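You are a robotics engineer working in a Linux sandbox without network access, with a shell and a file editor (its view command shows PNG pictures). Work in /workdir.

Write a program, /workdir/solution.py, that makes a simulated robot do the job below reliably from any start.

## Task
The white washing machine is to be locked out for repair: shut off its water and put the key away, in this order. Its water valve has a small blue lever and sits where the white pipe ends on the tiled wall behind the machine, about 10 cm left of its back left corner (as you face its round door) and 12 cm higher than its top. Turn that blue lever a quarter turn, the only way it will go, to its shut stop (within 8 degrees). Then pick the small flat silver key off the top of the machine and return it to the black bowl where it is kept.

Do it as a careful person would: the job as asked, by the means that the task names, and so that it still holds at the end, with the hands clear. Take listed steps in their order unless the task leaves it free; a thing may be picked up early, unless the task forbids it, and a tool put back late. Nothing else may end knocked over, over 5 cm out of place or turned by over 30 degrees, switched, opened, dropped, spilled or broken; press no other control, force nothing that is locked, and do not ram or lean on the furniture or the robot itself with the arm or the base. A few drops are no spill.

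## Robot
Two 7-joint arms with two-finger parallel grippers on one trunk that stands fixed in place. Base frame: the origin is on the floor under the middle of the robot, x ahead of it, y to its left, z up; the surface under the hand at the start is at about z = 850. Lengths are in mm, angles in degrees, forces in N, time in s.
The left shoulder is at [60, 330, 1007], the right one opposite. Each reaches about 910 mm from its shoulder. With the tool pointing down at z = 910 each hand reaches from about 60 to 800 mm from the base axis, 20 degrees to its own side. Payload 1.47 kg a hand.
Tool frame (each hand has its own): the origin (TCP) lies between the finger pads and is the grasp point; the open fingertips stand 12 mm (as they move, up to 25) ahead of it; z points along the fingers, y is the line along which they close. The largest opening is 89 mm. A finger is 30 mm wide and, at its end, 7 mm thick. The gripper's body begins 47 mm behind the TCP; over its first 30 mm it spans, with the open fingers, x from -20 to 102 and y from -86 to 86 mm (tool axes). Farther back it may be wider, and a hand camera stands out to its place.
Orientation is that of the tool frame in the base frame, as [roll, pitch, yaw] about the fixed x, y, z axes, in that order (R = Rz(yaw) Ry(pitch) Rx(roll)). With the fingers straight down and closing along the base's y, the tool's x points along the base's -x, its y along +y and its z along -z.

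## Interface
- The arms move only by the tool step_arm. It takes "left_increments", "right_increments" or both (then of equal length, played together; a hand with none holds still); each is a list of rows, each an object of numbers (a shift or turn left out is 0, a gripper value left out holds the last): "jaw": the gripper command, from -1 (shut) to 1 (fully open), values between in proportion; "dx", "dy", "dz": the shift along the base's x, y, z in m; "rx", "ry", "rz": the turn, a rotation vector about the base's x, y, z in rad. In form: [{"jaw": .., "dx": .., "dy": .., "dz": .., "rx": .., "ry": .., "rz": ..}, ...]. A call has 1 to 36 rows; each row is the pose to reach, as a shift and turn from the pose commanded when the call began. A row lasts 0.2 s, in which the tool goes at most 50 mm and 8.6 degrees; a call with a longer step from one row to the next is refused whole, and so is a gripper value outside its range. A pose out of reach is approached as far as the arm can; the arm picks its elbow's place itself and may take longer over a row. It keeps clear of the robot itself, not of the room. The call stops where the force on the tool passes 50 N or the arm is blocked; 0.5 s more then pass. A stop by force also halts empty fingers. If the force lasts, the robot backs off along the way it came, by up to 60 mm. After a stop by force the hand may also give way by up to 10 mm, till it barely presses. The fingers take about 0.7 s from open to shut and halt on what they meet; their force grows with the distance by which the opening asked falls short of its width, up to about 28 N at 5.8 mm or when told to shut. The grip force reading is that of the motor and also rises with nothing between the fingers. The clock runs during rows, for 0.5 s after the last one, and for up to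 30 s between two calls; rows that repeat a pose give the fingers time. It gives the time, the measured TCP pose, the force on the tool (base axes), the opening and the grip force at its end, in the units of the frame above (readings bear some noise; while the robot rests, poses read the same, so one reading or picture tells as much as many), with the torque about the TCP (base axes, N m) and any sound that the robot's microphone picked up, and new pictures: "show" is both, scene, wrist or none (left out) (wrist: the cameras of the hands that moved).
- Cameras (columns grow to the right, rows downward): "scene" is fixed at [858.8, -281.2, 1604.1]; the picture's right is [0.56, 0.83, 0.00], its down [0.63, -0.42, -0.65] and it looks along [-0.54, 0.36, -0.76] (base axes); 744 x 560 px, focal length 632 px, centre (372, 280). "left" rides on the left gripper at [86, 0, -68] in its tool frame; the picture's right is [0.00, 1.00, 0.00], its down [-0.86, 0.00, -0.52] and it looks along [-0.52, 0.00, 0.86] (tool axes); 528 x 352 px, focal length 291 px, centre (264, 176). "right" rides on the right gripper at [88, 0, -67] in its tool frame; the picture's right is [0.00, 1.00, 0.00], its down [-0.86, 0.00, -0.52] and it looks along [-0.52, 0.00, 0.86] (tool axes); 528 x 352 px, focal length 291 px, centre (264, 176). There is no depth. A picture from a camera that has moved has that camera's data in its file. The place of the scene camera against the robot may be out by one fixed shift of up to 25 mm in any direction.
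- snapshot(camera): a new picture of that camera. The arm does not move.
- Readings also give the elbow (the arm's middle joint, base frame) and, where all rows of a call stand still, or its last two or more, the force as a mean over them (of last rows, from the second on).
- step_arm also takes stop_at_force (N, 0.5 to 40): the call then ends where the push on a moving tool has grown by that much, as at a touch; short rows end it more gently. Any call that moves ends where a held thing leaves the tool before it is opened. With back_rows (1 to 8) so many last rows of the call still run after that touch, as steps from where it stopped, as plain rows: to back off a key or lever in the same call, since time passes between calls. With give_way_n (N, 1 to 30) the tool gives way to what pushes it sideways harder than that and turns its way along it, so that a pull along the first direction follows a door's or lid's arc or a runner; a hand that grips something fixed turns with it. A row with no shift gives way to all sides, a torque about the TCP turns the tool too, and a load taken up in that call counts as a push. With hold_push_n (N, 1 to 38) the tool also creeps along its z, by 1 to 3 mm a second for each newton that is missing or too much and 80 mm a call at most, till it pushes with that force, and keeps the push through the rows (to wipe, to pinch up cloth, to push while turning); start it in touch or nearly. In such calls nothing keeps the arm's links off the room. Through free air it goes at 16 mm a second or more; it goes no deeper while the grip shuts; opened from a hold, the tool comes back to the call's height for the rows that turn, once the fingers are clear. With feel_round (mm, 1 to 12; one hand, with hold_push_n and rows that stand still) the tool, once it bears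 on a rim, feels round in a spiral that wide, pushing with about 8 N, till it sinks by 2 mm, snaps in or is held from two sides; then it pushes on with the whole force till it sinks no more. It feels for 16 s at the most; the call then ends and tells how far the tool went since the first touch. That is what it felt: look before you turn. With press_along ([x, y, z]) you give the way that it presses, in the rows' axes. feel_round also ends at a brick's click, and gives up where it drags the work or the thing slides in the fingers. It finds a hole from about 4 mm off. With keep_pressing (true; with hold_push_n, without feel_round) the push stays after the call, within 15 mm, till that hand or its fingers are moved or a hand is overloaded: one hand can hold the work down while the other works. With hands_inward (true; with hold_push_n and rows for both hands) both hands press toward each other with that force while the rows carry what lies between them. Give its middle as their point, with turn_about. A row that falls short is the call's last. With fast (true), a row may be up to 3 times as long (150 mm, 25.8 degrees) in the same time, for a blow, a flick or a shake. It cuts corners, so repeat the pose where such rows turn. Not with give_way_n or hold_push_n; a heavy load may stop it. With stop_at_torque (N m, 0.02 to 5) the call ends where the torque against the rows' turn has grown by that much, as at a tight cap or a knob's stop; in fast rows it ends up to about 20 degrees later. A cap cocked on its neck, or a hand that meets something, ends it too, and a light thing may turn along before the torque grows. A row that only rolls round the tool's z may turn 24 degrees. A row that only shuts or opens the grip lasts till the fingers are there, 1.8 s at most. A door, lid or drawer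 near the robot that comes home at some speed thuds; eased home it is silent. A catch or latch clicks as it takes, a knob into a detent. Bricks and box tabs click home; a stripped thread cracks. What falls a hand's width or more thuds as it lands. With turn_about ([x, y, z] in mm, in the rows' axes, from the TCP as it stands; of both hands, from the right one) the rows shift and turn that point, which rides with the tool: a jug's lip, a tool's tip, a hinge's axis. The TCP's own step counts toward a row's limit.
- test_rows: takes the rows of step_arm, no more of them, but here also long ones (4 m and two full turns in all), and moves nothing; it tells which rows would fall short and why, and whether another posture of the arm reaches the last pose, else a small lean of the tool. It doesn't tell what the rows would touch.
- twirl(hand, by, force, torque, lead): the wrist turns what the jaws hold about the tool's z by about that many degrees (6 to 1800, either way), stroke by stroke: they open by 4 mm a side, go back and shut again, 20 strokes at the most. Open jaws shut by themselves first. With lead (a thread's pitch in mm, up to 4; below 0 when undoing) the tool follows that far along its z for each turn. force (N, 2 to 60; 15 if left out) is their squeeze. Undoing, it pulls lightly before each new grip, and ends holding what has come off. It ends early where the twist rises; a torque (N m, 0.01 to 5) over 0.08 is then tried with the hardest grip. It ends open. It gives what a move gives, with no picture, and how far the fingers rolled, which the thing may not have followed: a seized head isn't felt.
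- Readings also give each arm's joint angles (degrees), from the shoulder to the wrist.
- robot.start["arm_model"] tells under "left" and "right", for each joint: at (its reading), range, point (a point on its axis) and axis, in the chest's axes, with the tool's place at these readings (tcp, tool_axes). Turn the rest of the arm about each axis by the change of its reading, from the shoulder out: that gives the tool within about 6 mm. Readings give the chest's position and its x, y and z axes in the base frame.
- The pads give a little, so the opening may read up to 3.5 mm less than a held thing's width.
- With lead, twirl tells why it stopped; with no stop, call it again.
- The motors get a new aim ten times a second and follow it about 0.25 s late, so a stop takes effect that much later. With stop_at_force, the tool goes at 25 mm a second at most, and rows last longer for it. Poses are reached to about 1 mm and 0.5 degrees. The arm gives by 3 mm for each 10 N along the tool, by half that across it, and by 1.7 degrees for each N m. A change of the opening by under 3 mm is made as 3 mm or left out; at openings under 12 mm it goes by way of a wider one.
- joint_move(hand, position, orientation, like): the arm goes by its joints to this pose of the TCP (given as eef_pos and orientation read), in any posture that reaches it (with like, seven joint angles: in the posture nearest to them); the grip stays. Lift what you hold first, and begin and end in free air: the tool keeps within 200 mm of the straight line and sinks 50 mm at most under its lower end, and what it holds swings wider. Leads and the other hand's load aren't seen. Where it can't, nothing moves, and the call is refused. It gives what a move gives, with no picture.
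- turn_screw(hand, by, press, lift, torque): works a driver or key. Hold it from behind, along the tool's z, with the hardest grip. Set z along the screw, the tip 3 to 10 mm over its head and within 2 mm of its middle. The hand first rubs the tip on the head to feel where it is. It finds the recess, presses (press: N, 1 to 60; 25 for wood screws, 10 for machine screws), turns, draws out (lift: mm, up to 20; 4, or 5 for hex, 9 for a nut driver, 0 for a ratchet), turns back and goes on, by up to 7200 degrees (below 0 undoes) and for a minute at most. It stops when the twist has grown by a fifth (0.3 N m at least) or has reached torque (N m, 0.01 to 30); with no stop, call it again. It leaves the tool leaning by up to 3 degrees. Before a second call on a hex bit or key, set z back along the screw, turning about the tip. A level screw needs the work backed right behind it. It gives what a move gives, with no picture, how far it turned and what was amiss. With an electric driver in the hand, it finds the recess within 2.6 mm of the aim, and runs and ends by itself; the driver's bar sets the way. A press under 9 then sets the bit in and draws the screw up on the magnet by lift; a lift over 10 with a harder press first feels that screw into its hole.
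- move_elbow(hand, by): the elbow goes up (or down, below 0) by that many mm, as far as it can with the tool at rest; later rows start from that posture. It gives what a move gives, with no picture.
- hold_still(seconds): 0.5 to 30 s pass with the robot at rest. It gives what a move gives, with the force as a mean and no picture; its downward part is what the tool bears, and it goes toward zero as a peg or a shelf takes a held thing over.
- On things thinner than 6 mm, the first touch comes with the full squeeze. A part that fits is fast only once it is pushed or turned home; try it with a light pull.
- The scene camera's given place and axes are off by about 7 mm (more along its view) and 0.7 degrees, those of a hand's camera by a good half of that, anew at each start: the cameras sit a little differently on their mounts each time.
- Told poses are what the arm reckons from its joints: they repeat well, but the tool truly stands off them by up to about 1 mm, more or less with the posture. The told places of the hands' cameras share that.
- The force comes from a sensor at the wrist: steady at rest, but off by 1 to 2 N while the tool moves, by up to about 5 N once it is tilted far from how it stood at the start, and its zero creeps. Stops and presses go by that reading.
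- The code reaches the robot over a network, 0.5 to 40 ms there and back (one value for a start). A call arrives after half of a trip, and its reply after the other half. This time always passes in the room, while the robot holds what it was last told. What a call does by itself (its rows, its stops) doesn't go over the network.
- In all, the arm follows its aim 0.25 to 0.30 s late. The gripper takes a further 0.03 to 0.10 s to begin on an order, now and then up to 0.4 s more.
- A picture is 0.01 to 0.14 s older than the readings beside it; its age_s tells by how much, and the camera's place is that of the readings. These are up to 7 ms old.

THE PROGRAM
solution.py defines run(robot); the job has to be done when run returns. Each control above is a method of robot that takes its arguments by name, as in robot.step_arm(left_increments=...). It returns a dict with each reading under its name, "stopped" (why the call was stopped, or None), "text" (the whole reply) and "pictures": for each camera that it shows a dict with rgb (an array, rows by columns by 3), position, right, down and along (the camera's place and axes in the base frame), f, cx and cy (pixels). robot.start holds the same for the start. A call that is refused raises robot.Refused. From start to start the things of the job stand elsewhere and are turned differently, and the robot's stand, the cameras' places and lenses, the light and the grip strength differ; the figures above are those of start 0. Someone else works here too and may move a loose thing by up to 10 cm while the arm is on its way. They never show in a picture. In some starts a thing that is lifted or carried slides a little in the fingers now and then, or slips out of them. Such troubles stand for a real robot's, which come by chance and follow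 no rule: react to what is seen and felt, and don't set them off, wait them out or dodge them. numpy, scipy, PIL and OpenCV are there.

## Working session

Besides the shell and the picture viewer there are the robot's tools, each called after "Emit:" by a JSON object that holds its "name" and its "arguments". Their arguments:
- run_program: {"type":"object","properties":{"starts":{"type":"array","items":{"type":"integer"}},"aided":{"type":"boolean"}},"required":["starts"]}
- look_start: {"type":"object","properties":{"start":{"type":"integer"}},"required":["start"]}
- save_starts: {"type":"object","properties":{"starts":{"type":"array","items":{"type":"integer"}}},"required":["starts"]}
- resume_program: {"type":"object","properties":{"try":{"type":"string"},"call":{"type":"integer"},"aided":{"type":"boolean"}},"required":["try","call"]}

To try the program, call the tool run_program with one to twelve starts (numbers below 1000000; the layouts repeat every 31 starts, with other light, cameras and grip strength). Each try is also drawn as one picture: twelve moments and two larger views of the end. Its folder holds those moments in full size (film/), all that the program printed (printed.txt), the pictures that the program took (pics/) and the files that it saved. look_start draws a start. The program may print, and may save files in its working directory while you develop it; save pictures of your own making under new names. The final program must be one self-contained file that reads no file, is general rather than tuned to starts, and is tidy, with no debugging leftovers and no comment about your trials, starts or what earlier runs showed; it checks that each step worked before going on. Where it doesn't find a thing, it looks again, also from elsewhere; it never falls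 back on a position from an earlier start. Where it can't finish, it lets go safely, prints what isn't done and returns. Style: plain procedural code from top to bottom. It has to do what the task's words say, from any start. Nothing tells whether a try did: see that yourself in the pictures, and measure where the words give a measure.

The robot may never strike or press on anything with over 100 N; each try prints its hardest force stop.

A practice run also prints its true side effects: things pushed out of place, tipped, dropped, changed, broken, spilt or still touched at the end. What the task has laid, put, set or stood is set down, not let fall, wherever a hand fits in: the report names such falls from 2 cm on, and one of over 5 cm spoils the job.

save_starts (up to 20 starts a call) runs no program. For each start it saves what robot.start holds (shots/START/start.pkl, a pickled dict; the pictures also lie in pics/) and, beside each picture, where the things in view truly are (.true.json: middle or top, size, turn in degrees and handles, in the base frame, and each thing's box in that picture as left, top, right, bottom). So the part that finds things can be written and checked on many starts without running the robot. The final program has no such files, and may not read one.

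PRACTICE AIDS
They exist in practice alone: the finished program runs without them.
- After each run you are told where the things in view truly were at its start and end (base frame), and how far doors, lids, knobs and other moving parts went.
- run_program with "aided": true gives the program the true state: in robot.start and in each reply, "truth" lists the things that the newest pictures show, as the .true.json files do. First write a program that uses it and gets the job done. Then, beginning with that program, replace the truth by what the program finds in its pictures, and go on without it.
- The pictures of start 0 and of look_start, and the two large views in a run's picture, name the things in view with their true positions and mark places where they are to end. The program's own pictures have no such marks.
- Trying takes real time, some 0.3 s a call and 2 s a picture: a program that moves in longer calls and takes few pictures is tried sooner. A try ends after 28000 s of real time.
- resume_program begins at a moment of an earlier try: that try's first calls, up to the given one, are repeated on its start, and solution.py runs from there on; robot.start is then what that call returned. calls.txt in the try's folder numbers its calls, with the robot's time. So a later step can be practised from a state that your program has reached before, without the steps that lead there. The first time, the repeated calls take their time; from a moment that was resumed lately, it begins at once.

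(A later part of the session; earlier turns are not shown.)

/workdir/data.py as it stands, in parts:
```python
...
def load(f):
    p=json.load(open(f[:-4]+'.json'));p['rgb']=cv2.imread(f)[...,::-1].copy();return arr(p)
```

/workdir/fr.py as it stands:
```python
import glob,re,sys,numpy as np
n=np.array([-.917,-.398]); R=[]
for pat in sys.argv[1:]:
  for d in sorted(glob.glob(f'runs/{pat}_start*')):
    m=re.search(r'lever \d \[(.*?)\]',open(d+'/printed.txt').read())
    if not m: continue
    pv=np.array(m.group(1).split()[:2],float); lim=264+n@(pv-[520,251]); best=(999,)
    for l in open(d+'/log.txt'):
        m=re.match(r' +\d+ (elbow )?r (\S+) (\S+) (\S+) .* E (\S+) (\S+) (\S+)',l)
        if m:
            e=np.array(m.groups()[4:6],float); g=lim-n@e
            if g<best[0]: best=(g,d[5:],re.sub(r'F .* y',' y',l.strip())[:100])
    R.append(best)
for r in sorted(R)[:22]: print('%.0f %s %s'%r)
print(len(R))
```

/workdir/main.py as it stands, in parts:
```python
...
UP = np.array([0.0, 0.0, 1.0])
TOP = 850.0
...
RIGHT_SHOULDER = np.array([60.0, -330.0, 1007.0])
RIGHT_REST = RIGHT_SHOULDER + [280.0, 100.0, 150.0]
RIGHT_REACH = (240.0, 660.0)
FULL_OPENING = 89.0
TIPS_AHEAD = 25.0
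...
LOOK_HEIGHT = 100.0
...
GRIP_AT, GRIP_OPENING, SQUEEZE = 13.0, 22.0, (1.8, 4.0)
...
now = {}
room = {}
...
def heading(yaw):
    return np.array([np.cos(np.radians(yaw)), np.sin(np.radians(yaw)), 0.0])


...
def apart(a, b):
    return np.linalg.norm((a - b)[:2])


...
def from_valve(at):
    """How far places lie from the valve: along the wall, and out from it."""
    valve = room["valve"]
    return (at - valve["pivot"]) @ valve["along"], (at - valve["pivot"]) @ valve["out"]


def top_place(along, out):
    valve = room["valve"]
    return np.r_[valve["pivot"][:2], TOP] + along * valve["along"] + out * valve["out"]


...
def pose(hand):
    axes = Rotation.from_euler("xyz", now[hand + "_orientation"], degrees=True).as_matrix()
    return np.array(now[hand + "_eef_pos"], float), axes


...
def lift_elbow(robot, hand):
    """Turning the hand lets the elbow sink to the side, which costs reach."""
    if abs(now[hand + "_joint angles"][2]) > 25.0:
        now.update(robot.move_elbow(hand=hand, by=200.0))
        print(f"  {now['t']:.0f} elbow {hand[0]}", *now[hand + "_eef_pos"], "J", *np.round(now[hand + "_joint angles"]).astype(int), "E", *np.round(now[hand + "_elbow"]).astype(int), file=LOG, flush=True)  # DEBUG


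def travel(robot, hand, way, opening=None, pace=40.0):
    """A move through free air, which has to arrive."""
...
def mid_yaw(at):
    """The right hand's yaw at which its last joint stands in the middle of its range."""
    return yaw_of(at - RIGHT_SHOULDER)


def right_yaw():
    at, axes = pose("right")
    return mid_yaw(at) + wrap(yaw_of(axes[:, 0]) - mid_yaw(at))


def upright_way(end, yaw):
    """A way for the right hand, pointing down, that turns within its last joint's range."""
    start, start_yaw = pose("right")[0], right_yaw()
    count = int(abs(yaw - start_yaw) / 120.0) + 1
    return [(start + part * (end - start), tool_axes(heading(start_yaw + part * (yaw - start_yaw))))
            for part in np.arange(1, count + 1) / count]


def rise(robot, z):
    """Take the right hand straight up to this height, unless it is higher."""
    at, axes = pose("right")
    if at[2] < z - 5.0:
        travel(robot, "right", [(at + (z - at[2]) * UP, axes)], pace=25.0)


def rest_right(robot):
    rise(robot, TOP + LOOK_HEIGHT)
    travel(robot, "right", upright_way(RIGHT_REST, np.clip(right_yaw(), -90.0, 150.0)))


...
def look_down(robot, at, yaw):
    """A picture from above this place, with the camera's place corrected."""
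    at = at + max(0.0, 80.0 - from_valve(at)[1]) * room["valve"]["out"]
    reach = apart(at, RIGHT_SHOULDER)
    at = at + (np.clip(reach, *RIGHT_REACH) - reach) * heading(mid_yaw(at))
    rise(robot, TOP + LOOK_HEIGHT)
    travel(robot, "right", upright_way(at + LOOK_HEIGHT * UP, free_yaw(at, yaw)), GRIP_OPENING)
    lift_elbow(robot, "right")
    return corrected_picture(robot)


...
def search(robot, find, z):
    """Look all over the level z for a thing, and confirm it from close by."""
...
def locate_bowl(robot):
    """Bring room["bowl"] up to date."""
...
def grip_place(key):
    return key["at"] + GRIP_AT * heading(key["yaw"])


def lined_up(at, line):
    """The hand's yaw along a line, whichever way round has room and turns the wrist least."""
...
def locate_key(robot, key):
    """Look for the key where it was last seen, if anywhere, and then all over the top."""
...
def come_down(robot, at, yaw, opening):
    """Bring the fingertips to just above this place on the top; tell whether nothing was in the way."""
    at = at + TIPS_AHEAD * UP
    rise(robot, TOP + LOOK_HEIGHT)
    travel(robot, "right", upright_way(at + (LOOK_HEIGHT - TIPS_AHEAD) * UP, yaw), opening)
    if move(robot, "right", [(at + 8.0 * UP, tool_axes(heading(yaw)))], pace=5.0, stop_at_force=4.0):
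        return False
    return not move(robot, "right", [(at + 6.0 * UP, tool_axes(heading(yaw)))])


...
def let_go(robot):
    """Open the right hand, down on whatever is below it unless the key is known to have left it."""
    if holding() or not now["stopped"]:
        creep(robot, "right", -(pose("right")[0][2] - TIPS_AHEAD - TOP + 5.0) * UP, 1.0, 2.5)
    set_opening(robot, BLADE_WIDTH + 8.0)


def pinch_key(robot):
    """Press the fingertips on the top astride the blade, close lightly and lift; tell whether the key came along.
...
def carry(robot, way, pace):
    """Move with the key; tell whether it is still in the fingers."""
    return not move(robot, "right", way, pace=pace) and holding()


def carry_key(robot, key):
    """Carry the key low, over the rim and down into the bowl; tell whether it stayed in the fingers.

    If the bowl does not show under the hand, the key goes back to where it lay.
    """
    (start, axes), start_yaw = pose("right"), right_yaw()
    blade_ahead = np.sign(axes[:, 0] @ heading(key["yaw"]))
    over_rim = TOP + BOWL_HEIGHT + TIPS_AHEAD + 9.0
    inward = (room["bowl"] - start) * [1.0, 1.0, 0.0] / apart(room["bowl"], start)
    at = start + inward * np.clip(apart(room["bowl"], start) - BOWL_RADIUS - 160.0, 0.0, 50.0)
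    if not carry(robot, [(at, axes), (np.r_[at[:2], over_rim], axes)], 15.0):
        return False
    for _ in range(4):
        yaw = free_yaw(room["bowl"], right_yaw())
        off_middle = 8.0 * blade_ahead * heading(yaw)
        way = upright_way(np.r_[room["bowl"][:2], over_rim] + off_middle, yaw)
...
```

```bash
cd /workdir && cat > fr2.py <<'E'
import glob,re,sys,numpy as np
n=np.array([-.917,-.398])
for d in sys.argv[1:]:
    m=re.search(r'lever \d \[(.*?)\]',open(d+'/printed.txt').read())
    pv=np.array(m.group(1).split()[:2],float); lim=264+n@(pv-[520,251]); print(d,pv,lim); last=None
    for l in open(d+'/log.txt'):
        m=re.match(r' +\d+ (elbow )?r (\S+) (\S+) (\S+) .* E (\S+) (\S+) (\S+)',l)
        if m:
            e=np.array(m.groups()[4:6],float); g=lim-n@e
            if last is None or abs(g-last)>1.5: print('%4.0f'%g,re.sub(r'F .* y',' y',l.strip())[:110])
            last=g
E
python fr2.py runs/031_start83 runs/033_start102 runs/030_start82
```

```text
runs/031_start83 [520.9 248.7] 264.0901
  84 2 r 339.9 -230.3 1156.4  y150 J 49 -34 -18 114 -10 98 -118 E -8 -435 1277
 392 33 r 612.3 -21.8 1006.6  y150 J 42 35 -21 63 12 83 -127 E 228 -204 1218
 389 35 r 610.4 -23.1 1005.3  y129 J 46 36 -27 65 16 83 -108 E 222 -197 1218
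 393 43 r 611.6 -24.1 1006.4  y-71 J 50 38 -36 63 21 85 89 E 221 -185 1211
 392 44 elbow r 611.6 -23.8 1006.0 J 45 36 -26 64 16 84 92 E 225 -198 1216
  11 47 r 295.4 -256.7 949.2  y-71 J 43 -50 -22 157 -18 72 105 E -69 -477 1231
  25 49 r 292.3 -242.9 950.8  y-30 J 55 -53 -28 156 -23 74 74 E -38 -513 1221
  13 50 elbow r 292.5 -242.6 950.9 J 27 -46 -6 157 -4 69 55 E -94 -415 1247
  15 51 r 294.5 -242.3 949.8  y-31 J 27 -46 -6 157 -4 69 56 E -92 -414 1249
  35 54 r 293.8 -242.6 882.9  y-32 J 26 -41 -6 166 -5 55 56 E -75 -402 1262
  39 55 r 295.1 -242.2 881.7  y-31 J 26 -40 -6 166 -5 55 55 E -71 -401 1265
  43 57 r 295.2 -242.2 875.4  y-31 J 26 -39 -6 166 -5 53 55 E -68 -399 1267 stopped in row 8 (right hand): the forc
  44 63 r 295.9 -241.6 875.0  y-31 J 26 -39 -6 166 -5 53 55 E -67 -399 1267
  37 73 r 294.2 -241.9 887.1  y-31 J 26 -41 -6 165 -4 56 55 E -74 -401 1263
  73 75 r 335.8 -213.6 940.3  y-31 J 27 -33 -4 151 -2 62 56 E -41 -386 1281
 391 78 r 606.3 -19.6 927.5  y-31 J 30 33 0 77 0 69 60 E 238 -229 1223
 396 80 r 606.0 -19.9 889.2  y-31 J 31 35 -2 81 2 64 60 E 241 -223 1217
 399 83 r 606.2 -19.9 882.4  y-31 J 31 35 -2 82 2 63 59 E 243 -222 1216 stopped in row 11 (right hand): the forc
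 388 85 r 605.8 -20.3 949.4  y-31 J 31 33 -2 75 2 72 60 E 234 -227 1226
 391 86 r 611.8 -25.3 1006.1  y-31 J 30 33 -2 65 2 82 59 E 238 -229 1223
 394 87 r 613.4 -22.4 1006.6  y-31 J 31 34 -2 63 1 83 60 E 240 -226 1220
  77 90 r 340.0 -230.4 1156.2  y-31 J 27 -32 -4 115 -2 97 53 E -38 -383 1283
runs/033_start102 [519.6 250.8] 264.4464
  78 2 r 339.6 -230.8 1156.5  y150 J 30 -32 -7 115 -3 97 -126 E -34 -390 1283
 370 34 r 588.3 -22.2 1007.6  y150 J 32 28 -3 73 1 79 -121 E 217 -234 1241
 389 36 r 610.4 -28.7 1004.4  y129 J 32 33 -6 66 3 82 -102 E 234 -226 1225
 387 40 r 610.9 -29.4 1006.1  y29 J 42 34 -22 66 12 82 -6 E 224 -207 1223
  21 47 r 284.6 -232.4 949.5  y-72 J 49 -50 -21 157 -17 72 112 E -54 -488 1232
  76 51 r 301.3 -246.1 950.0  y61 J 80 -67 -45 153 -41 87 -1 E 50 -588 1155
  20 53 elbow r 300.9 -246.1 950.0 J 32 -45 -11 156 -8 69 -34 E -80 -429 1250
  17 54 r 299.7 -250.1 950.7  y61 J 32 -46 -12 156 -9 69 -34 E -83 -431 1248
  38 57 r 299.2 -250.0 882.9  y61 J 31 -41 -13 165 -10 55 -34 E -65 -418 1262
  43 60 r 299.4 -249.0 875.0  y61 J 31 -40 -13 166 -11 53 -34 E -61 -416 1265 stopped in row 8 (right hand): the fo
  45 61 r 300.0 -249.4 875.0  y61 J 31 -39 -13 166 -10 53 -34 E -59 -416 1266
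  43 66 r 299.5 -248.9 874.8  y61 J 31 -40 -13 166 -11 53 -34 E -61 -416 1265
  36 71 r 298.5 -249.2 886.7  y61 J 31 -41 -13 165 -10 56 -34 E -67 -420 1261
  74 73 r 339.8 -220.4 940.4  y61 J 34 -33 -11 151 -7 62 -34 E -32 -404 1280
 387 77 r 607.6 -31.9 927.8  y61 J 34 32 -8 79 5 69 -35 E 230 -222 1227
 393 78 r 606.9 -31.9 888.6  y61 J 36 34 -10 83 6 63 -36 E 233 -215 1220
 383 83 r 606.8 -32.8 949.3  y61 J 36 32 -10 77 5 72 -36 E 226 -223 1230
 389 84 r 611.4 -26.1 1006.4  y61 J 35 33 -9 65 5 82 -35 E 232 -221 1224
  80 88 r 340.4 -229.7 1156.6  y61 J 36 -32 -10 114 -5 98 -35 E -26 -403 1282
runs/030_start82 [520.7 250.3] 263.63669999999996
  81 2 r 340.2 -229.2 1156.6  y150 J 41 -33 -14 114 -7 98 -121 E -19 -416 1281
 183 34 r 401.1 -91.3 1006.0  y150 J 45 -12 -10 123 -2 69 -113 E 60 -342 1304
 201 36 r 424.7 -89.9 1006.3  y133 J 43 -8 -9 119 -1 69 -99 E 74 -328 1304
  20 45 r 309.6 -268.8 949.7  y-66 J 24 -44 -9 156 -7 68 86 E -90 -406 1252
  32 49 r 325.7 -275.2 949.7  y57 J 53 -50 -35 153 -27 73 -20 E -33 -505 1229
  36 50 elbow r 325.6 -275.1 949.8 J 19 -41 -7 154 -5 66 -41 E -81 -386 1263
  30 51 r 321.6 -276.8 949.9  y58 J 20 -42 -7 155 -5 67 -41 E -86 -389 1260
  56 54 r 321.5 -277.8 882.5  y58 J 19 -36 -8 163 -6 53 -42 E -61 -380 1274
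  58 55 r 322.3 -276.8 881.8  y58 J 19 -36 -8 163 -6 53 -42 E -59 -380 1275
  62 58 r 322.1 -277.4 875.3  y58 J 19 -35 -8 164 -6 51 -42 E -56 -378 1277 stopped in row 10 (right hand): the for
  64 64 r 323.6 -277.4 875.0  y58 J 19 -34 -8 163 -6 51 -42 E -54 -378 1278
  65 101 r 323.8 -276.8 874.9  y58 J 19 -34 -8 163 -6 51 -42 E -53 -377 1278
  62 146 r 322.9 -277.1 875.0  y57 J 19 -35 -8 164 -6 51 -41 E -56 -377 1277 stopped in row 3 (right hand): the for
  31 148 r 321.8 -277.1 950.1  y57 J 19 -42 -7 155 -5 67 -41 E -86 -387 1260
  33 149 r 321.9 -277.0 950.1  y58 J 19 -41 -7 154 -5 67 -42 E -84 -387 1261
  35 150 r 323.8 -276.4 949.6  y58 J 19 -41 -7 154 -5 67 -42 E -82 -386 1263
  62 154 r 324.3 -276.3 882.8  y58 J 19 -35 -8 162 -6 53 -42 E -56 -378 1277
  64 156 r 323.1 -275.8 875.3  y57 J 19 -35 -8 164 -6 51 -41 E -55 -376 1278 stopped in row 8 (right hand): the for
  55 164 r 323.4 -275.7 887.3  y57 J 19 -36 -7 162 -6 53 -41 E -63 -379 1274
  34 165 r 323.1 -275.7 940.3  y57 J 19 -41 -6 156 -5 64 -41 E -83 -385 1262
 210 168 r 416.1 -96.8 927.8  y57 J 27 -6 6 130 1 56 -25 E 78 -315 1304
 227 169 r 416.2 -97.3 888.9  y57 J 27 -2 6 133 0 49 -24 E 93 -307 1302
 230 172 r 416.5 -97.2 882.2  y57 J 27 -2 6 134 0 48 -24 E 96 -305 1301 stopped in row 9 (right hand): the force
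 201 174 r 416.0 -97.5 950.0  y57 J 27 -7 6 128 1 60 -25 E 70 -319 1304
 193 175 r 418.3 -91.9 1005.2  y57 J 27 -9 6 120 1 69 -24 E 63 -322 1305
 195 176 r 421.5 -91.6 1007.1  y57 J 27 -8 6 119 1 69 -24 E 65 -321 1304
  78 178 r 339.7 -230.5 1156.2  y58 J 23 -32 -2 114 -1 97 -37 E -40 -374 1284
```

```bash
cd /workdir && cat data.py | head -50; ls shots | wc -l; ls shots/0 shots/0/pics; python - <<'E'
import json,glob
print(json.dumps(json.load(open(glob.glob('shots/0/pics/*scene*.true.json')[0])),indent=0)[:2500])
E
```

```text
import pickle,json,glob,numpy as np,cv2
def arr(p): return {k:(np.array(v,float) if k in('position','right','down','along') else v) for k,v in p.items()}
def shots(cams=('scene','left','right'),n=40):
    for i in range(n):
        s=pickle.load(open(f'shots/{i}/start.pkl','rb'));T={}
        for c in ('scene','left','right'):
            for t in json.load(open(f'shots/{i}/pics/000_{c}.true.json'))['things']: T.setdefault(t['name'],t)
        for c in cams: yield f'{i}{c[0]}',arr(s['pictures'][c]),T
def views():
    for s in (0,1,19,21):
        for i in range(9):
            p,r,t=pickle.load(open(f'runs/005_start{s}/a{i}.pkl','rb'))
            yield f'v{s}/{i}',arr(p),{x['name']:x for x in t}
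def load(f):
    p=json.load(open(f[:-4]+'.json'));p['rgb']=cv2.imread(f)[...,::-1].copy();return arr(p)
100
shots/0:
pics
start.pkl

shots/0/pics:
000_left.json
000_left.png
000_left.true.json
000_right.json
000_right.png
000_right.true.json
000_scene.json
000_scene.png
000_scene.true.json
{
"time_s": 0.0,
"things": [
{
"name": "washer water lever",
"centre": [
542.0,
229.0,
970.0
],
"handles": [
[
555.0,
216.0,
970.0
]
],
"moves": "turns",
"axis": [
0.0,
0.0,
1.0
],
"pivot": [
520.0,
251.0,
970.0
],
"now": 90.0,
"shut_open": [
0.0,
90.0
],
"box": [
549,
254,
563,
302
]
},
{
"name": "door key",
"centre": [
356.0,
-141.0,
851.0
],
"size": [
56.0,
21.0,
2.0
],
"yaw": -95.0,
"tilt": 0,
"foot_top_z": [
850.0,
852.0
],
"box": [
231,
352,
270,
374
]
},
{
"name": "black bowl",
"centre": [
612.0,
-25.0,
878.0
],
"size": [
150.0,
146.0,
56.0
],
"yaw": -45.0,
"tilt": 0,
"foot_top_z": [
850.0,
906.0
],
"box": [
368,
388,
496,
508
]
}
]
}
```

```bash
cd /workdir && python - <<'E'
import json,glob,numpy as np
import matplotlib; matplotlib.use('Agg')
E
python - <<'E'
import json,glob,numpy as np,os
os.chdir('/workdir')
rows={}
for d in glob.glob('shots/*'):
    s=int(d.split('/')[1]);T={}
    for f in glob.glob(d+'/pics/*.true.json'):
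        for t in json.load(open(f))['things']: T.setdefault(t['name'],t)
    if 'door key' in T and 'washer water lever' in T and 'black bowl' in T:
        L=T['washer water lever'];p=np.array(L['pivot'][:2]);a=np.array(L['centre'][:2])-p;a/=np.linalg.norm(a);o=np.array([a[1],-a[0]])
        k=np.array(T['door key']['centre'][:2]);b=np.array(T['black bowl']['centre'][:2])
        rows.setdefault(s%31,[]).append((s,p,k,(k-p)@a,(k-p)@o,np.linalg.norm(k-[60,-330]),b,(b-p)@a,(b-p)@o,np.linalg.norm(b-[60,-330])))
for l in sorted(rows):
    r=rows[l][0]; print(l,len(rows[l]),r[1],r[2],'al %.0f out %.0f reach %.0f'%r[3:6],r[6],'al %.0f out %.0f reach %.0f'%r[7:], 'same' if all((x[2]==r[2]).all() for x in rows[l]) else 'DIFF')
E
```

```text
0 4 [520. 251.] [ 356. -141.] al 161 out 393 reach 351 [612. -25.] al 260 out 130 reach 631 same
1 3 [520. 251.] [ 281. -206.] al 154 out 492 reach 253 [612. -25.] al 260 out 130 reach 631 same
2 3 [520. 251.] [395. -89.] al 152 out 329 reach 413 [612. -25.] al 260 out 130 reach 631 same
3 3 [520. 251.] [ 333. -185.] al 176 out 441 reach 309 [563.  55.] al 169 out 108 reach 633 DIFF
4 3 [520. 251.] [486. -71.] al 204 out 252 reach 499 [612. -25.] al 260 out 130 reach 631 same
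5 12 [520. 322.] [404. -58.] al 187 out 351 reach 439 [612.  46.] al 260 out 130 reach 668 same
6 2 [484. 216.] [ 346. -195.] al 193 out 388 reach 316 [539.  27.] al 173 out 95 reach 597 same
7 3 [520. 251.] [ 348. -173.] al 178 out 421 reach 328 [612. -25.] al 260 out 130 reach 631 same
8 3 [520. 251.] [ 404. -174.] al 218 out 383 reach 378 [612. -25.] al 260 out 130 reach 631 DIFF
9 2 [520. 251.] [ 307. -236.] al 194 out 495 reach 264 [612. -25.] al 260 out 130 reach 631 DIFF
10 2 [484. 216.] [402. -75.] al 148 out 264 reach 427 [532.  23.] al 170 out 103 reach 589 same
11 2 [520. 251.] [527.  78.] al 127 out 117 reach 620 [612. -25.] al 260 out 130 reach 631 same
12 6 [520. 251.] [ 375. -146.] al 178 out 383 reach 365 [612. -25.] al 260 out 130 reach 631 same
13 2 [520. 251.] [464. -86.] al 199 out 278 reach 472 [612. -25.] al 260 out 130 reach 631 same
14 2 [520. 251.] [ 413. -131.] al 194 out 346 reach 405 [518.   8.] al 170 out 173 reach 569 same
15 2 [520. 251.] [ 454. -138.] al 228 out 322 reach 438 [612. -25.] al 260 out 130 reach 631 same
16 2 [484. 216.] [ 443. -118.] al 207 out 265 reach 438 [501. -12.] al 173 out 149 reach 544 same
17 6 [520. 251.] [442. -70.] al 172 out 282 reach 462 [612. -25.] al 260 out 130 reach 631 same
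18 2 [484. 216.] [ 320. -285.] al 238 out 470 reach 264 [449. -68.] al 176 out 226 reach 469 same
19 2 [520. 251.] [535.  75.] al 135 out 114 reach 624 [612. -25.] al 260 out 130 reach 631 same
20 2 [520. 251.] [ 330. -264.] al 230 out 499 reach 278 [420. -89.] al 170 out 311 reach 433 same
21 2 [520. 251.] [ 304. -250.] al 202 out 507 reach 257 [612. -25.] al 260 out 130 reach 631 same
22 2 [484. 216.] [ 287. -168.] al 132 out 411 reach 279 [429. -78.] al 169 out 247 reach 447 same
23 2 [520. 251.] [ 428. -175.] al 236 out 366 reach 399 [508. -23.] al 185 out 202 reach 543 same
24 2 [520. 251.] [ 337. -132.] al 141 out 400 reach 340 [511.   4.] al 168 out 181 reach 561 same
25 6 [520. 251.] [ 325. -204.] al 184 out 460 reach 293 [612. -25.] al 260 out 130 reach 631 same
26 2 [520. 251.] [ 332. -242.] al 216 out 482 reach 286 [542.   5.] al 190 out 158 reach 587 same
27 6 [520. 251.] [467. -57.] al 180 out 255 reach 490 [612. -25.] al 260 out 130 reach 631 same
28 6 [520. 251.] [467. -78.] al 195 out 270 reach 479 [612. -25.] al 260 out 130 reach 631 same
29 2 [520. 251.] [ 401. -197.] al 233 out 401 reach 366 [476. -29.] al 167 out 229 reach 513 same
30 2 [520. 251.] [422. -66.] al 155 out 293 reach 448 [535.  30.] al 167 out 146 reach 596 sameTraceback (most recent call last):
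  File "<stdin>", line 2, in <module>
ModuleNotFoundError: No module named 'matplotlib'
```

```bash
cd /workdir && cp main.py main_v6.py && cat h_moved.py; cat h_drag.py
```

```text
_come_down = come_down
_state = {}
def HOOK(robot):
    seed = int(abs(robot.start["left_eef_pos"][0] * 10 + robot.start["right_eef_pos"][1] * 10))
    _state["rng"] = np.random.default_rng(seed)
    _state["n"] = 0

def come_down(robot, at, yaw, opening):
    _state["n"] += 1
    rng = _state["rng"]
    if _state["n"] == 1:
        for _ in range(100):
            wrong = at + rng.uniform(30, 100) * heading(rng.uniform(0, 360))
            a, o = from_valve(wrong)
            if apart(wrong, room["bowl"]) > 130 and 130 < a < 500 and 130 < o < 480:
                break
        print("RIG key off by", (wrong - at).round())
        return _come_down(robot, wrong, yaw, opening)
    ok = _come_down(robot, at, yaw, opening)
    if _state["n"] == 2:
        for _ in range(100):
            wrong = room["bowl"] + rng.uniform(40, 100) * heading(rng.uniform(0, 360))
            a, o = from_valve(wrong)
            if 120 < a and 70 < o:
                break
        print("RIG bowl off by", (wrong - room["bowl"]).round())
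        room["bowl"] = wrong
    return ok


def HOOK(robot):
    """put the key close to the bowl"""
    key = None
    while True:
        key = locate_key(robot, key)
        come_down(robot, grip_place(key), lined_up(grip_place(key), key["yaw"]), GRIP_OPENING)
        if pinch_key(robot):
            break
    pick = int(round(key["at"][0] / 25.0))
    rel, r0, r1 = {18: (90, 125, 78), 17: (90, 125, 58), 15: (0, 125, 82), 16: (45, 130, 72)}.get(pick, (70, 130, 66))
    at, axes = pose("right")
    bowl = room["bowl"] - BOWL_HEIGHT * UP
    d = (key["at"] - bowl) / apart(key["at"], bowl)
    yaw = lined_up(bowl + r0 * d, yaw_of(d) + rel)
    ahead = np.sign(axes[:, 0] @ heading(key["yaw"]))
    target = bowl + r0 * d + ahead * GRIP_AT * heading(yaw)
    carry(robot, upright_way(np.r_[(target + 30 * d)[:2], at[2]], yaw), 20.0)
    carry(robot, upright_way(np.r_[target[:2], at[2]], yaw), 20.0)
    let_go(robot)
    rise(robot, TOP + LOOK_HEIGHT)
    y = lined_up(bowl, yaw_of(d))
    travel(robot, "right", upright_way(bowl + 100 * UP, y), GRIP_OPENING)
    travel(robot, "right", upright_way(bowl + 43 * UP, y), pace=15.0)
    travel(robot, "right", upright_way(bowl + 43 * UP + (36 + r0 - r1) * d, y), pace=4.0)
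    travel(robot, "right", upright_way(bowl + 43 * UP + (r0 - r1) * d, y), pace=10.0)
    locate_bowl(robot)
    now.update(robot.snapshot(camera="scene"))
    T = {t["name"]: t for t in now["truth"]}
    k, b = np.array(T["door key"]["centre"]), np.array(T["black bowl"]["centre"])
    print("SET", rel, r1, "key", k, T["door key"]["yaw"], "bowl", b, "r %.0f" % apart(k, b))
```

```bash
cd /workdir && python - <<'E'
s=open('main.py').read()
def rep(a,b):
    global s
    assert s.count(a)==1,(a,s.count(a)); s=s.replace(a,b)
rep("RIGHT_REACH = (240.0, 660.0)","NEAREST_HOVER, FARTHEST_LOOK = 270.0, 660.0")
rep('''def rise(robot, z):
    """Take the right hand straight up to this height, unless it is higher."""
    at, axes = pose("right")
    if at[2] < z - 5.0:
        travel(robot, "right", [(at + (z - at[2]) * UP, axes)], pace=25.0)
''','''def off_shoulder(at):
    """This place, moved out where the right hand would hover so near its shoulder that the elbow sticks out behind."""
    return at + max(0.0, NEAREST_HOVER - apart(at, RIGHT_SHOULDER)) * heading(mid_yaw(at))


def rise(robot):
    """Take the right hand up to the height from which it looks down, unless it is higher."""
    at, axes = pose("right")
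    if at[2] < TOP + LOOK_HEIGHT - 5.0:
        travel(robot, "right", [(off_shoulder(np.r_[at[:2], TOP + LOOK_HEIGHT]), axes)], pace=25.0)
''')
s=s.replace("rise(robot, TOP + LOOK_HEIGHT)","rise(robot)")
rep('''    at = at + max(0.0, 80.0 - from_valve(at)[1]) * room["valve"]["out"]
    reach = apart(at, RIGHT_SHOULDER)
    at = at + (np.clip(reach, *RIGHT_REACH) - reach) * heading(mid_yaw(at))
''','''    at = off_shoulder(at + max(0.0, 80.0 - from_valve(at)[1]) * room["valve"]["out"])
    at = at - max(0.0, apart(at, RIGHT_SHOULDER) - FARTHEST_LOOK) * heading(mid_yaw(at))
''')
rep('''upright_way(at + (LOOK_HEIGHT - TIPS_AHEAD) * UP, yaw), opening)''','''upright_way(off_shoulder(at) + (LOOK_HEIGHT - TIPS_AHEAD) * UP, yaw), opening)''')
rep('''    (start, axes), start_yaw = pose("right"), right_yaw()
    blade_ahead''','''    (start, axes), start_yaw = pose("right"), right_yaw()
    start = off_shoulder(start)
    blade_ahead''')
rep("the key goes back to where it lay.","the key goes back onto the top.")
open('main.py','w').write(s)
E
grep -n "RIGHT_REACH\|rise(" main.py
cat > h_near.py <<'E'


def HOOK(robot):
    """put the key close to the right shoulder"""
    key = None
    while True:
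        key = locate_key(robot, key)
        come_down(robot, grip_place(key), lined_up(grip_place(key), key["yaw"]), GRIP_OPENING)
        if pinch_key(robot):
            break
    rng = np.random.default_rng(int(abs(robot.start["left_eef_pos"][0] * 10 + robot.start["right_eef_pos"][1] * 10)))
    at, axes = pose("right")
    target = top_place(rng.uniform(120, 160), rng.uniform(500, 515))
    ahead = np.sign(axes[:, 0] @ heading(key["yaw"]))
    yaw = mid_yaw(target) + rng.uniform(-90, 90)
    target = target + ahead * GRIP_AT * heading(yaw)
    carry(robot, upright_way(np.r_[off_shoulder(target)[:2], at[2]], yaw), 20.0)
    lift_elbow(robot, "right")
    carry(robot, upright_way(np.r_[target[:2], at[2]], yaw), 20.0)
    let_go(robot)
    rest_right(robot)
    locate_bowl(robot)
    now.update(robot.snapshot(camera="scene"))
    T = {t["name"]: t for t in now["truth"]}
    k = np.array(T["door key"]["centre"])
    print("SET key", k, T["door key"]["yaw"], "reach %.0f" % apart(k, RIGHT_SHOULDER), "grip reach %.0f" % apart(target, RIGHT_SHOULDER))
    print("SET", file=LOG)
E
cat main.py h_near.py > solution.py
```

```text
184:def rise(robot):
192:    rise(robot)
532:    rise(robot)
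676:    rise(robot)
```

Emit:
{"name": "run_program", "arguments": {"starts": [1,21,9,25,26,7], "aided": true}}

```text
start 1: the program ran to its end; ended at 127 s after 88 calls; force stops 0; side effects: none; picture: runs/037_start1/film.png
truly, at the start (base frame, mm): washer water lever middle [542.0, 229.0, 970.0], turned to 90.0 degrees (shut 0.0, open 90.0); door key middle [281.0, -206.0, 851.0], turned -7.0 degrees; black bowl middle [612.0, -25.0, 878.0], turned -45.0 degrees; washing machine soap drawer middle [363.0, -216.0, 770.0], slid to 0.0 (shut 0.0, open 200.0); round wooden board middle [624.0, -350.0, 858.0], turned -15.0 degrees
truly, at the end (base frame, mm): washer water lever middle [498.0, 229.0, 970.0], turned to 0.0 degrees (shut 0.0, open 90.0); door key middle [612.0, -28.0, 858.0], turned 98.0 degrees; black bowl middle [612.0, -25.0, 878.0], turned -45.0 degrees; washing machine soap drawer middle [363.0, -216.0, 770.0], slid to 0.0 (shut 0.0, open 200.0); washing machine program dial middle [426.0, -408.0, 776.0], turned to 0.0 degrees (shut 0.0, open 315.0); round wooden board middle [624.0, -350.0, 858.0], turned -15.0 degrees
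truly, parts that move: washer water lever turns from 0 (shut) to 90 (open) degrees: 90 at the start, -0 to 90 on the way, 0 at the end; washing machine soap drawer slides from 0 (shut) to 200 (open) mm: 0 at the start, 0 to 0 on the way, 0 at the end; washing machine program dial turns from 0 (shut) to 315 (open) degrees: 0 at the start, 0 to 0 on the way, 0 at the end
ready 3.5 [319.9, 179.4, 1156.6] [  30.  -31.   -0.  114.   -0.   97. -105.] [-31.0, 384.0, 1285.1] None
lever 3 [520.8 252.2 969.9 -45.1] rms 0.40
The water is shut off: the lever has turned by 90 degrees.
calib [611.1 -23.4  -2.3   0.2] res 0.8
pinch 13.6 3.3 -> 2.1
SET key [ 259. -204.  851.] 97.0 reach 236 grip reach 241
pinch 2.1 -> 1.4
The key lies in the bowl.

start 21: the program ran to its end; ended at 158 s after 104 calls; force stops 0; side effects: none; picture: runs/037_start21/film.png
truly, at the start (base frame, mm): washer water lever middle [542.0, 229.0, 970.0], turned to 90.0 degrees (shut 0.0, open 90.0); door key middle [304.0, -250.0, 851.0], turned 150.0 degrees; black bowl middle [612.0, -25.0, 878.0], turned -45.0 degrees; washing machine soap drawer middle [363.0, -216.0, 770.0], slid to 0.0 (shut 0.0, open 200.0)
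truly, at the end (base frame, mm): washer water lever middle [498.0, 229.0, 970.0], turned to -0.0 degrees (shut 0.0, open 90.0); door key middle [614.0, -28.0, 858.0], turned 127.0 degrees; black bowl middle [612.0, -25.0, 878.0], turned -45.0 degrees; washing machine soap drawer middle [363.0, -216.0, 770.0], slid to 0.0 (shut 0.0, open 200.0); washing machine program dial middle [426.0, -408.0, 776.0], turned to 0.0 degrees (shut 0.0, open 315.0); round wooden board middle [625.0, -350.0, 858.0], turned -15.0 degrees
truly, parts that move: washer water lever turns from 0 (shut) to 90 (open) degrees: 90 at the start, -0 to 90 on the way, -0 at the end; washing machine soap drawer slides from 0 (shut) to 200 (open) mm: 0 at the start, 0 to 0 on the way, 0 at the end; washing machine program dial turns from 0 (shut) to 315 (open) degrees: 0 at the start, 0 to 0 on the way, 0 at the end
ready 4.3 [320.0, 179.9, 1157.0] [  31.  -31.   -0.  114.   -0.   97. -104.] [-31.1, 384.2, 1285.0] None
lever 3 [519.4 251.  970.1 -45.6] rms 0.46
The water is shut off: the lever has turned by 88 degrees.
calib [609.  -22.9   3.1   2.6] res 1.0
pinch 4.1 2.2 -> 2.5
SET key [ 243. -198.  851.] 128.0 reach 226 grip reach 225
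pinch 4.3 5.4 4.7 6.3 14.4 2.8 -> 2.6
The key lies in the bowl.

start 9: the program ran to its end; ended at 162 s after 113 calls; force stops 0; side effects: none; picture: runs/037_start9/film.png
truly, at the start (base frame, mm): washer water lever middle [542.0, 229.0, 970.0], turned to 90.0 degrees (shut 0.0, open 90.0); door key middle [307.0, -235.0, 851.0], turned -119.0 degrees; black bowl middle [612.0, -25.0, 878.0], turned -45.0 degrees; washing machine soap drawer middle [363.0, -216.0, 770.0], slid to 0.0 (shut 0.0, open 200.0)
truly, at the end (base frame, mm): washer water lever middle [498.0, 229.0, 970.0], turned to -0.0 degrees (shut 0.0, open 90.0); door key middle [613.0, -20.0, 858.0], turned -143.0 degrees; black bowl middle [612.0, -25.0, 878.0], turned -45.0 degrees; washing machine soap drawer middle [363.0, -216.0, 770.0], slid to 0.0 (shut 0.0, open 200.0); washing machine program dial middle [426.0, -408.0, 776.0], turned to 0.0 degrees (shut 0.0, open 315.0); round wooden board middle [625.0, -350.0, 858.0], turned -15.0 degrees
truly, parts that move: washer water lever turns from 0 (shut) to 90 (open) degrees: 90 at the start, -0 to 90 on the way, -0 at the end; washing machine soap drawer slides from 0 (shut) to 200 (open) mm: 0 at the start, 0 to 0 on the way, 0 at the end; washing machine program dial turns from 0 (shut) to 315 (open) degrees: 0 at the start, 0 to 0 on the way, 0 at the end
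ready 4.3 [320.1, 179.6, 1156.4] [  31.  -31.   -0.  114.   -0.   97. -105.] [-30.9, 385.1, 1285.0] None
lever 3 [520.2 251.2 970.1 -45.4] rms 0.38
The water is shut off: the lever has turned by 89 degrees.
calib [609.7 -23.5   0.2   1.2] res 0.7
pinch 4.7 2.8 -> 2.9
SET key [ 254. -206.  851.] -143.0 reach 230 grip reach 216
pinch 6.2 7.5 19.2 4.0 6.1 8.4 7.0 6.8 3.7 -> 3.9
The key lies in the bowl.

start 25: the program ran to its end; ended at 215 s after 144 calls; force stops 0; side effects: none; picture: runs/037_start25/film.png
truly, at the start (base frame, mm): washer water lever middle [542.0, 229.0, 970.0], turned to 90.0 degrees (shut 0.0, open 90.0); door key middle [325.0, -204.0, 851.0], turned 97.0 degrees; black bowl middle [612.0, -25.0, 878.0], turned -45.0 degrees
truly, at the end (base frame, mm): washer water lever middle [498.0, 229.0, 970.0], turned to 0.0 degrees (shut 0.0, open 90.0); door key middle [606.0, -23.0, 858.0], turned 3.0 degrees; black bowl middle [612.0, -25.0, 878.0], turned -45.0 degrees; washing machine soap drawer middle [363.0, -216.0, 770.0], slid to 0.0 (shut 0.0, open 200.0); washing machine program dial middle [426.0, -408.0, 776.0], turned to 0.0 degrees (shut 0.0, open 315.0); round wooden board middle [625.0, -350.0, 858.0], turned -15.0 degrees
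truly, parts that move: washer water lever turns from 0 (shut) to 90 (open) degrees: 90 at the start, -0 to 90 on the way, 0 at the end; washing machine program dial turns from 0 (shut) to 315 (open) degrees: 0 at the start, 0 to 0 on the way, 0 at the end; washing machine soap drawer slides from 0 (shut) to 200 (open) mm: 0 at the start, 0 to 0 on the way, 0 at the end
ready 5.1 [319.6, 179.5, 1157.1] [  30.  -31.   -0.  114.   -0.   97. -105.] [-31.9, 384.1, 1285.1] None
lever 3 [519.7 251.5 970.1 -45.1] rms 0.39
The water is shut off: the lever has turned by 90 degrees.
calib [612.2 -22.8  -0.7   0.3] res 0.4
pinch 8.4/1.8 1.4 3.0 -> 3.7
SET key [ 242. -196.  851.] -3.0 reach 226 grip reach 235
pinch 8.4 7.3 14.6 14.6 7.8 17.9 2.4 -> 1.7
The key slipped on the way.
pinch 7.1 8.4/1.7 1.5 0.5 2.6 -> 2.4
The key lies in the bowl.

start 26: the program ran to its end; ended at 121 s after 80 calls; force stops 0; side effects: none; picture: runs/037_start26/film.png
truly, at the start (base frame, mm): washer water lever middle [542.0, 229.0, 970.0], turned to 90.0 degrees (shut 0.0, open 90.0); door key middle [332.0, -242.0, 851.0], turned -16.0 degrees; black bowl middle [542.0, 5.0, 878.0], turned 45.0 degrees
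truly, at the end (base frame, mm): washer water lever middle [498.0, 229.0, 970.0], turned to -0.0 degrees (shut 0.0, open 90.0); door key middle [544.0, 0.0, 858.0], turned 113.0 degrees; black bowl middle [543.0, 5.0, 878.0], turned 45.0 degrees; washing machine soap drawer middle [363.0, -216.0, 770.0], slid to 0.0 (shut 0.0, open 200.0); washing machine program dial middle [426.0, -408.0, 776.0], turned to 0.0 degrees (shut 0.0, open 315.0); round wooden board middle [624.0, -350.0, 858.0], turned -15.0 degrees
truly, parts that move: washer water lever turns from 0 (shut) to 90 (open) degrees: 90 at the start, -0 to 90 on the way, -0 at the end; washing machine program dial turns from 0 (shut) to 315 (open) degrees: 0 at the start, 0 to 0 on the way, 0 at the end; washing machine soap drawer slides from 0 (shut) to 200 (open) mm: 0 at the start, 0 to 0 on the way, 0 at the end
ready 4.2 [320.5, 179.5, 1156.6] [  31.  -31.   -0.  114.   -0.   97. -105.] [-31.0, 384.1, 1285.1] None
lever 3 [518.2 250.3 970.1 -45.3] rms 0.40
The water is shut off: the lever has turned by 89 degrees.
calib [542.6   4.8  -2.2   1.8] res 1.3
pinch 2.2 -> 2.3
SET key [ 257. -209.  851.] 114.0 reach 231 grip reach 233
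pinch 2.1 -> 2.4
The key lies in the bowl.

start 7: the program ran to its end; ended at 250 s after 180 calls; force stops 0; side effects: none; picture: runs/037_start7/film.png
truly, at the start (base frame, mm): washer water lever middle [542.0, 229.0, 970.0], turned to 90.0 degrees (shut 0.0, open 90.0); door key middle [348.0, -173.0, 851.0], turned -148.0 degrees; black bowl middle [612.0, -25.0, 878.0], turned -45.0 degrees; washing machine soap drawer middle [363.0, -216.0, 770.0], slid to 0.0 (shut 0.0, open 200.0)
truly, at the end (base frame, mm): washer water lever middle [498.0, 229.0, 970.0], turned to -0.0 degrees (shut 0.0, open 90.0); door key middle [615.0, -23.0, 858.0], turned -143.0 degrees; black bowl middle [612.0, -25.0, 878.0], turned -45.0 degrees; washing machine soap drawer middle [363.0, -216.0, 770.0], slid to 0.0 (shut 0.0, open 200.0); washing machine program dial middle [426.0, -408.0, 776.0], turned to 0.0 degrees (shut 0.0, open 315.0); round wooden board middle [625.0, -350.0, 858.0], turned -15.0 degrees
truly, parts that move: washer water lever turns from 0 (shut) to 90 (open) degrees: 90 at the start, -0 to 90 on the way, -0 at the end; washing machine soap drawer slides from 0 (shut) to 200 (open) mm: 0 at the start, 0 to 0 on the way, 0 at the end; washing machine program dial turns from 0 (shut) to 315 (open) degrees: 0 at the start, 0 to 0 on the way, 0 at the end
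ready 3.9 [320.0, 179.9, 1157.2] [  31.  -31.   -0.  114.   -0.   97. -105.] [-31.0, 384.0, 1284.9] None
lever 3 [520.3 252.3 970.1 -44.9] rms 0.42
The water is shut off: the lever has turned by 90 degrees.
calib [610.1 -25.9   0.5   3.4] res 1.3
pinch 7.0 9.2 7.6 11.0/0.1 8.4 9.9/0.1 7.7 8.0 7.8 6.8 6.3 7.3 7.4 6.8 6.9 6.5 0.0 5.3 5.5 1.9 -> 2.6
SET key [ 259. -208.  851.] -142.0 reach 233 grip reach 222
pinch 11.0 8.0 6.2 7.6 6.0 7.3 7.2 6.6 6.6 0.0 4.2 2.3 -> 2.3
The key lies in the bowl.
```

```bash
cd /workdir && cp main.py solution.py; python fr.py 037; python fr2.py runs/037_start25 | sed -n 1,80p; grep -n "" runs/037_start25/log.txt | sed -n '/SET/,$p' | cut -c1-190 | sed -n 28,60p
```

```text
-12 037_start9 102 r 238.6 -214.2 883.5  y37 J 30 -53 3 171 3 61 -6 E -115 -429 1226
-7 037_start7 233 r 245.3 -218.9 886.3  y37 J 33 -52 -2 170 -2 61 -5 E -105 -438 1230
11 037_start21 80 r 231.1 -185.2 886.6  y-52 J 42 -49 -2 169 -2 60 94 E -78 -458 1238
15 037_start25 82 r 253.5 -196.5 886.4  y-3 J 31 -46 4 168 4 58 34 E -92 -415 1249
20 037_start26 104 r 251.4 -198.5 887.1  y113 J 39 -47 -5 168 -4 58 -76 E -75 -445 1246
30 037_start1 109 r 256.2 -192.6 887.7  y98 J 44 -45 -9 167 -8 58 -57 E -57 -454 1251
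6
runs/037_start25 [519.7 251.5] 264.07609999999994
  79 2 r 340.7 -229.5 1157.0  y150 J 30 -32 -6 114 -3 97 -126 E -33 -390 1283
 379 36 r 608.2 -42.0 1007.6  y150 J 30 30 -4 69 2 81 -123 E 228 -236 1234
 392 37 r 611.7 -23.0 1005.6  y129 J 33 34 -6 64 4 82 -102 E 236 -223 1222
  55 48 r 318.0 -221.4 949.9  y-71 J 51 -42 -24 152 -18 68 111 E -24 -469 1256
 147 54 r 323.6 -187.0 949.9  y98 J 93 -58 -51 146 -42 82 -30 E 114 -558 1191
  79 55 elbow r 323.3 -187.2 950.6 J 48 -35 -18 150 -11 65 -59 E -13 -436 1276
  76 56 r 323.1 -192.3 950.1  y98 J 48 -36 -18 150 -12 65 -60 E -15 -439 1274
 104 59 r 323.7 -191.8 882.0  y99 J 48 -29 -21 158 -13 51 -61 E 6 -417 1286
 106 62 r 323.6 -192.4 875.6  y99 J 48 -29 -21 159 -13 49 -61 E 8 -416 1287 stopped in row 9 (right hand): the forc
 108 63 r 324.0 -192.2 875.4  y99 J 48 -29 -21 158 -13 49 -61 E 9 -414 1288
 106 76 r 323.1 -191.9 875.0  y99 J 48 -29 -21 159 -13 49 -61 E 8 -415 1287
 100 77 r 324.4 -192.0 887.5  y99 J 48 -30 -20 157 -13 52 -61 E 3 -420 1285
  59 81 r 281.5 -177.1 887.5  y-3 J 30 -36 5 162 3 54 35 E -54 -392 1275
  15 82 r 253.5 -196.5 886.4  y-3 J 31 -46 4 168 4 58 34 E -92 -415 1249
  22 85 r 253.9 -196.3 875.0  y-3 J 31 -44 4 169 4 55 34 E -86 -411 1253 stopped in row 15 (right hand): the forc
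  38 88 r 282.3 -177.1 949.5  y-3 J 30 -41 4 154 3 66 34 E -73 -401 1263
  79 90 r 340.5 -230.6 1157.4  y-3 J 26 -32 -4 114 -2 97 25 E -36 -381 1284
 394 93 r 612.0 -21.7 1006.3  y-3 J 29 34 1 64 0 83 32 E 241 -230 1221
  36 96 r 284.7 -181.2 949.7  y-3 J 32 -41 2 155 1 66 35 E -71 -409 1262
  66 101 r 284.8 -180.2 949.9  y124 J 62 -45 -24 154 -18 69 -73 E -3 -491 1249
  39 105 r 283.0 -178.7 949.3  y-3 J 32 -40 2 154 1 66 36 E -68 -408 1264
  18 110 r 252.2 -195.3 883.3  y-3 J 32 -45 3 168 2 57 36 E -86 -420 1250
  20 110 r 252.4 -195.5 880.8  y-4 J 32 -45 3 168 2 57 36 E -85 -418 1251
  22 113 r 252.7 -195.3 875.2  y-3 J 32 -44 3 169 3 55 36 E -83 -417 1254 stopped in row 8 (right hand): the force
  17 145 r 253.4 -195.6 886.6  y-3 J 32 -46 3 168 3 58 36 E -88 -418 1250
 116 146 r 323.3 -156.9 886.4  y-3 J 30 -24 4 154 2 50 35 E -4 -363 1296 stopped in row 6 (right hand): the held
  87 148 r 322.8 -157.0 950.9  y-3 J 30 -30 4 148 2 62 35 E -30 -377 1287
 395 151 r 613.9 -21.8 1005.5  y-3 J 27 34 3 63 -2 83 33 E 244 -232 1219
 393 152 r 612.0 -23.0 1006.2  y-3 J 27 34 3 64 -2 82 33 E 242 -234 1222
 396 156 r 612.2 -22.4 1005.9  y119 J 15 35 22 64 -13 83 -84 E 255 -256 1219
 392 162 r 613.0 -23.0 1005.7  y-61 J 33 34 -6 64 3 82 89 E 236 -223 1222
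  43 165 r 284.9 -180.0 950.7  y-61 J 37 -40 -3 154 -2 66 97 E -58 -423 1264
  61 168 r 284.7 -172.4 949.6  y3 J 53 -41 -16 153 -11 67 43 E -21 -461 1262
  84 173 r 284.8 -173.8 883.1  y2 J 53 -35 -19 161 -14 53 43 E -4 -443 1275
  86 176 r 284.7 -173.6 875.3  y3 J 53 -35 -19 163 -14 51 43 E -3 -441 1276 stopped in row 8 (right hand): the forc
  80 198 r 284.1 -173.4 887.0  y3 J 52 -36 -18 161 -13 54 43 E -8 -444 1273
 111 200 r 329.8 -152.6 939.6  y3 J 54 -29 -19 147 -11 61 40 E 16 -421 1287
 399 203 r 620.4 -22.2 929.2  y3 J 44 38 -24 73 15 72 18 E 230 -192 1209
 404 205 r 620.9 -22.1 887.9  y3 J 45 40 -23 77 16 66 18 E 234 -188 1202
 397 210 r 620.2 -22.3 949.7  y3 J 44 37 -23 70 14 75 19 E 230 -196 1211
 388 211 r 610.6 -25.1 1005.6  y3 J 43 34 -23 65 13 82 20 E 224 -204 1221
 392 211 r 611.9 -21.1 1006.4  y3 J 43 35 -22 64 13 83 20 E 227 -202 1218
  86 215 r 340.6 -229.3 1156.6  y3 J 50 -34 -19 114 -10 99 30 E -6 -433 1278
81:  134 r 253.7 -195.0 875.0 F -2.6 -0.3 8.2 w 11.6 0.1 y-4 J 32 -44 3 169 3 55 36 E -82 -415 1254 
82:  135 r 253.9 -194.9 874.9 F -1.9 -0.6 8.2 w 8.0 7.8 y-3 J 32 -44 3 169 3 55 36 E -82 -415 1254 
83:  137 r 253.6 -195.1 875.1 F 0.1 0.5 0.2 w 12.7 0.0 y-3 J 32 -44 3 169 3 55 36 E -82 -415 1255 
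84:  138 r 253.6 -195.0 875.0 F -2.3 -0.1 8.1 w 12.7 0.1 y-3 J 32 -44 3 169 3 55 36 E -82 -415 1254 
85:  140 r 253.6 -195.1 874.9 F 0.1 -2.4 7.9 w 8.0 17.9 y-3 J 32 -44 3 169 3 55 36 E -82 -415 1254 
86:  141 r 253.6 -195.2 875.1 F 0.4 0.2 0.3 w 13.1 0.0 y-3 J 32 -44 3 169 3 55 36 E -82 -415 1254 
87:  142 r 253.5 -195.0 875.0 F -0.4 -3.1 10.3 w 13.7 0.4 y-3 J 32 -44 3 169 3 55 36 E -82 -415 1254 
88:  143 r 253.8 -195.0 874.9 F -1.9 -0.9 10.4 w 8.0 2.4 y-3 J 32 -44 3 169 3 55 36 E -82 -415 1255 
89:  145 r 253.4 -195.6 886.6 F 0.0 0.2 -0.2 w 8.0 1.7 y-3 J 32 -46 3 168 3 58 36 E -88 -418 1250 
90:  146 r 323.3 -156.9 886.4 F 0.1 0.2 -0.1 w 6.8 0.1 y-3 J 30 -24 4 154 2 50 35 E -4 -363 1296 stopped in row 6 (right hand): the held 
91:  147 r 323.2 -157.1 886.3 F -0.2 0.4 -0.1 w 16.0 0.1 y-3 J 30 -24 4 154 2 50 35 E -4 -363 1296 
92:  148 r 322.8 -157.0 950.9 F -0.1 0.3 -0.2 w 16.0 0.0 y-3 J 30 -30 4 148 2 62 35 E -30 -377 1287 
93:  151 r 613.9 -21.8 1005.5 F -0.4 0.4 0.1 w 22.0 0.0 y-3 J 27 34 3 63 -2 83 33 E 244 -232 1219 
94:bowl? 0.81 [612.2 -22.6  75.8]
95:  152 r 612.0 -23.0 1006.2 F -0.3 0.5 -0.3 w 22.0 0.0 y-3 J 27 34 3 64 -2 82 33 E 242 -234 1222 
96:key? 0.22 [669.8  -6.8 271.8] 857.0
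97:  156 r 612.2 -22.4 1005.9 F -0.3 0.4 -0.3 w 22.0 0.1 y119 J 15 35 22 64 -13 83 -84 E 255 -256 1219 
98:key? 0.23 [570.7  21.5  30. ] 857.0
99:  162 r 613.0 -23.0 1005.7 F -0.1 0.4 -0.3 w 22.0 0.1 y-61 J 33 34 -6 64 3 82 89 E 236 -223 1222 
100:key? 0.15 [673.5 -56.2  42.3] 857.0
101:key? 0.59 [ 265.7 -193.8    2.3] 850.0
102:  165 r 284.9 -180.0 950.7 F -0.1 0.5 -0.4 w 22.0 0.1 y-61 J 37 -40 -3 154 -2 66 97 E -58 -423 1264 
103:key? 0.62 [ 272.  -172.8    2.5] 850.0
104:  168 r 284.7 -172.4 949.6 F 0.1 0.2 -0.2 w 22.0 0.0 y3 J 53 -41 -16 153 -11 67 43 E -21 -461 1262 
105:key? 0.67 [ 271.7 -174.     2.4] 850.0
106:  169 r 284.5 -173.7 949.7 F -0.1 0.4 -0.5 w 22.0 0.0 y2 J 53 -41 -16 154 -11 67 43 E -22 -462 1261 
107:  173 r 284.8 -173.8 883.1 F 0.1 0.2 -0.3 w 22.0 0.0 y2 J 53 -35 -19 161 -14 53 43 E -4 -443 1275 
108:  173 r 285.1 -173.8 880.5 F -0.1 0.3 -0.2 w 22.0 0.1 y3 J 53 -36 -19 162 -14 52 43 E -5 -444 1274 
109:  176 r 284.7 -173.6 875.3 F -0.3 0.3 0.2 w 22.0 0.7 y3 J 53 -35 -19 163 -14 51 43 E -3 -441 1276 stopped in row 8 (right hand): the force
110:  176 r 284.9 -173.3 875.1 F -3.5 -1.5 8.9 w 22.4 0.9 y3 J 53 -34 -19 162 -14 51 43 E -2 -440 1277 
111:  178 r 285.8 -173.1 875.4 F -1.9 -2.0 9.0 w 16.0 1.5 y3 J 53 -34 -19 162 -14 51 43 E -1 -439 1277 
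112:  179 r 285.7 -172.9 875.1 F -2.0 -0.2 8.5 w 12.3 0.0 y3 J 53 -34 -19 162 -14 51 43 E -1 -439 1277 
113:  180 r 285.7 -172.9 875.1 F -2.0 -0.2 8.4 w 12.3 0.0 y3 J 53 -34 -19 162 -14 51 43 E -1 -439 1277 
```

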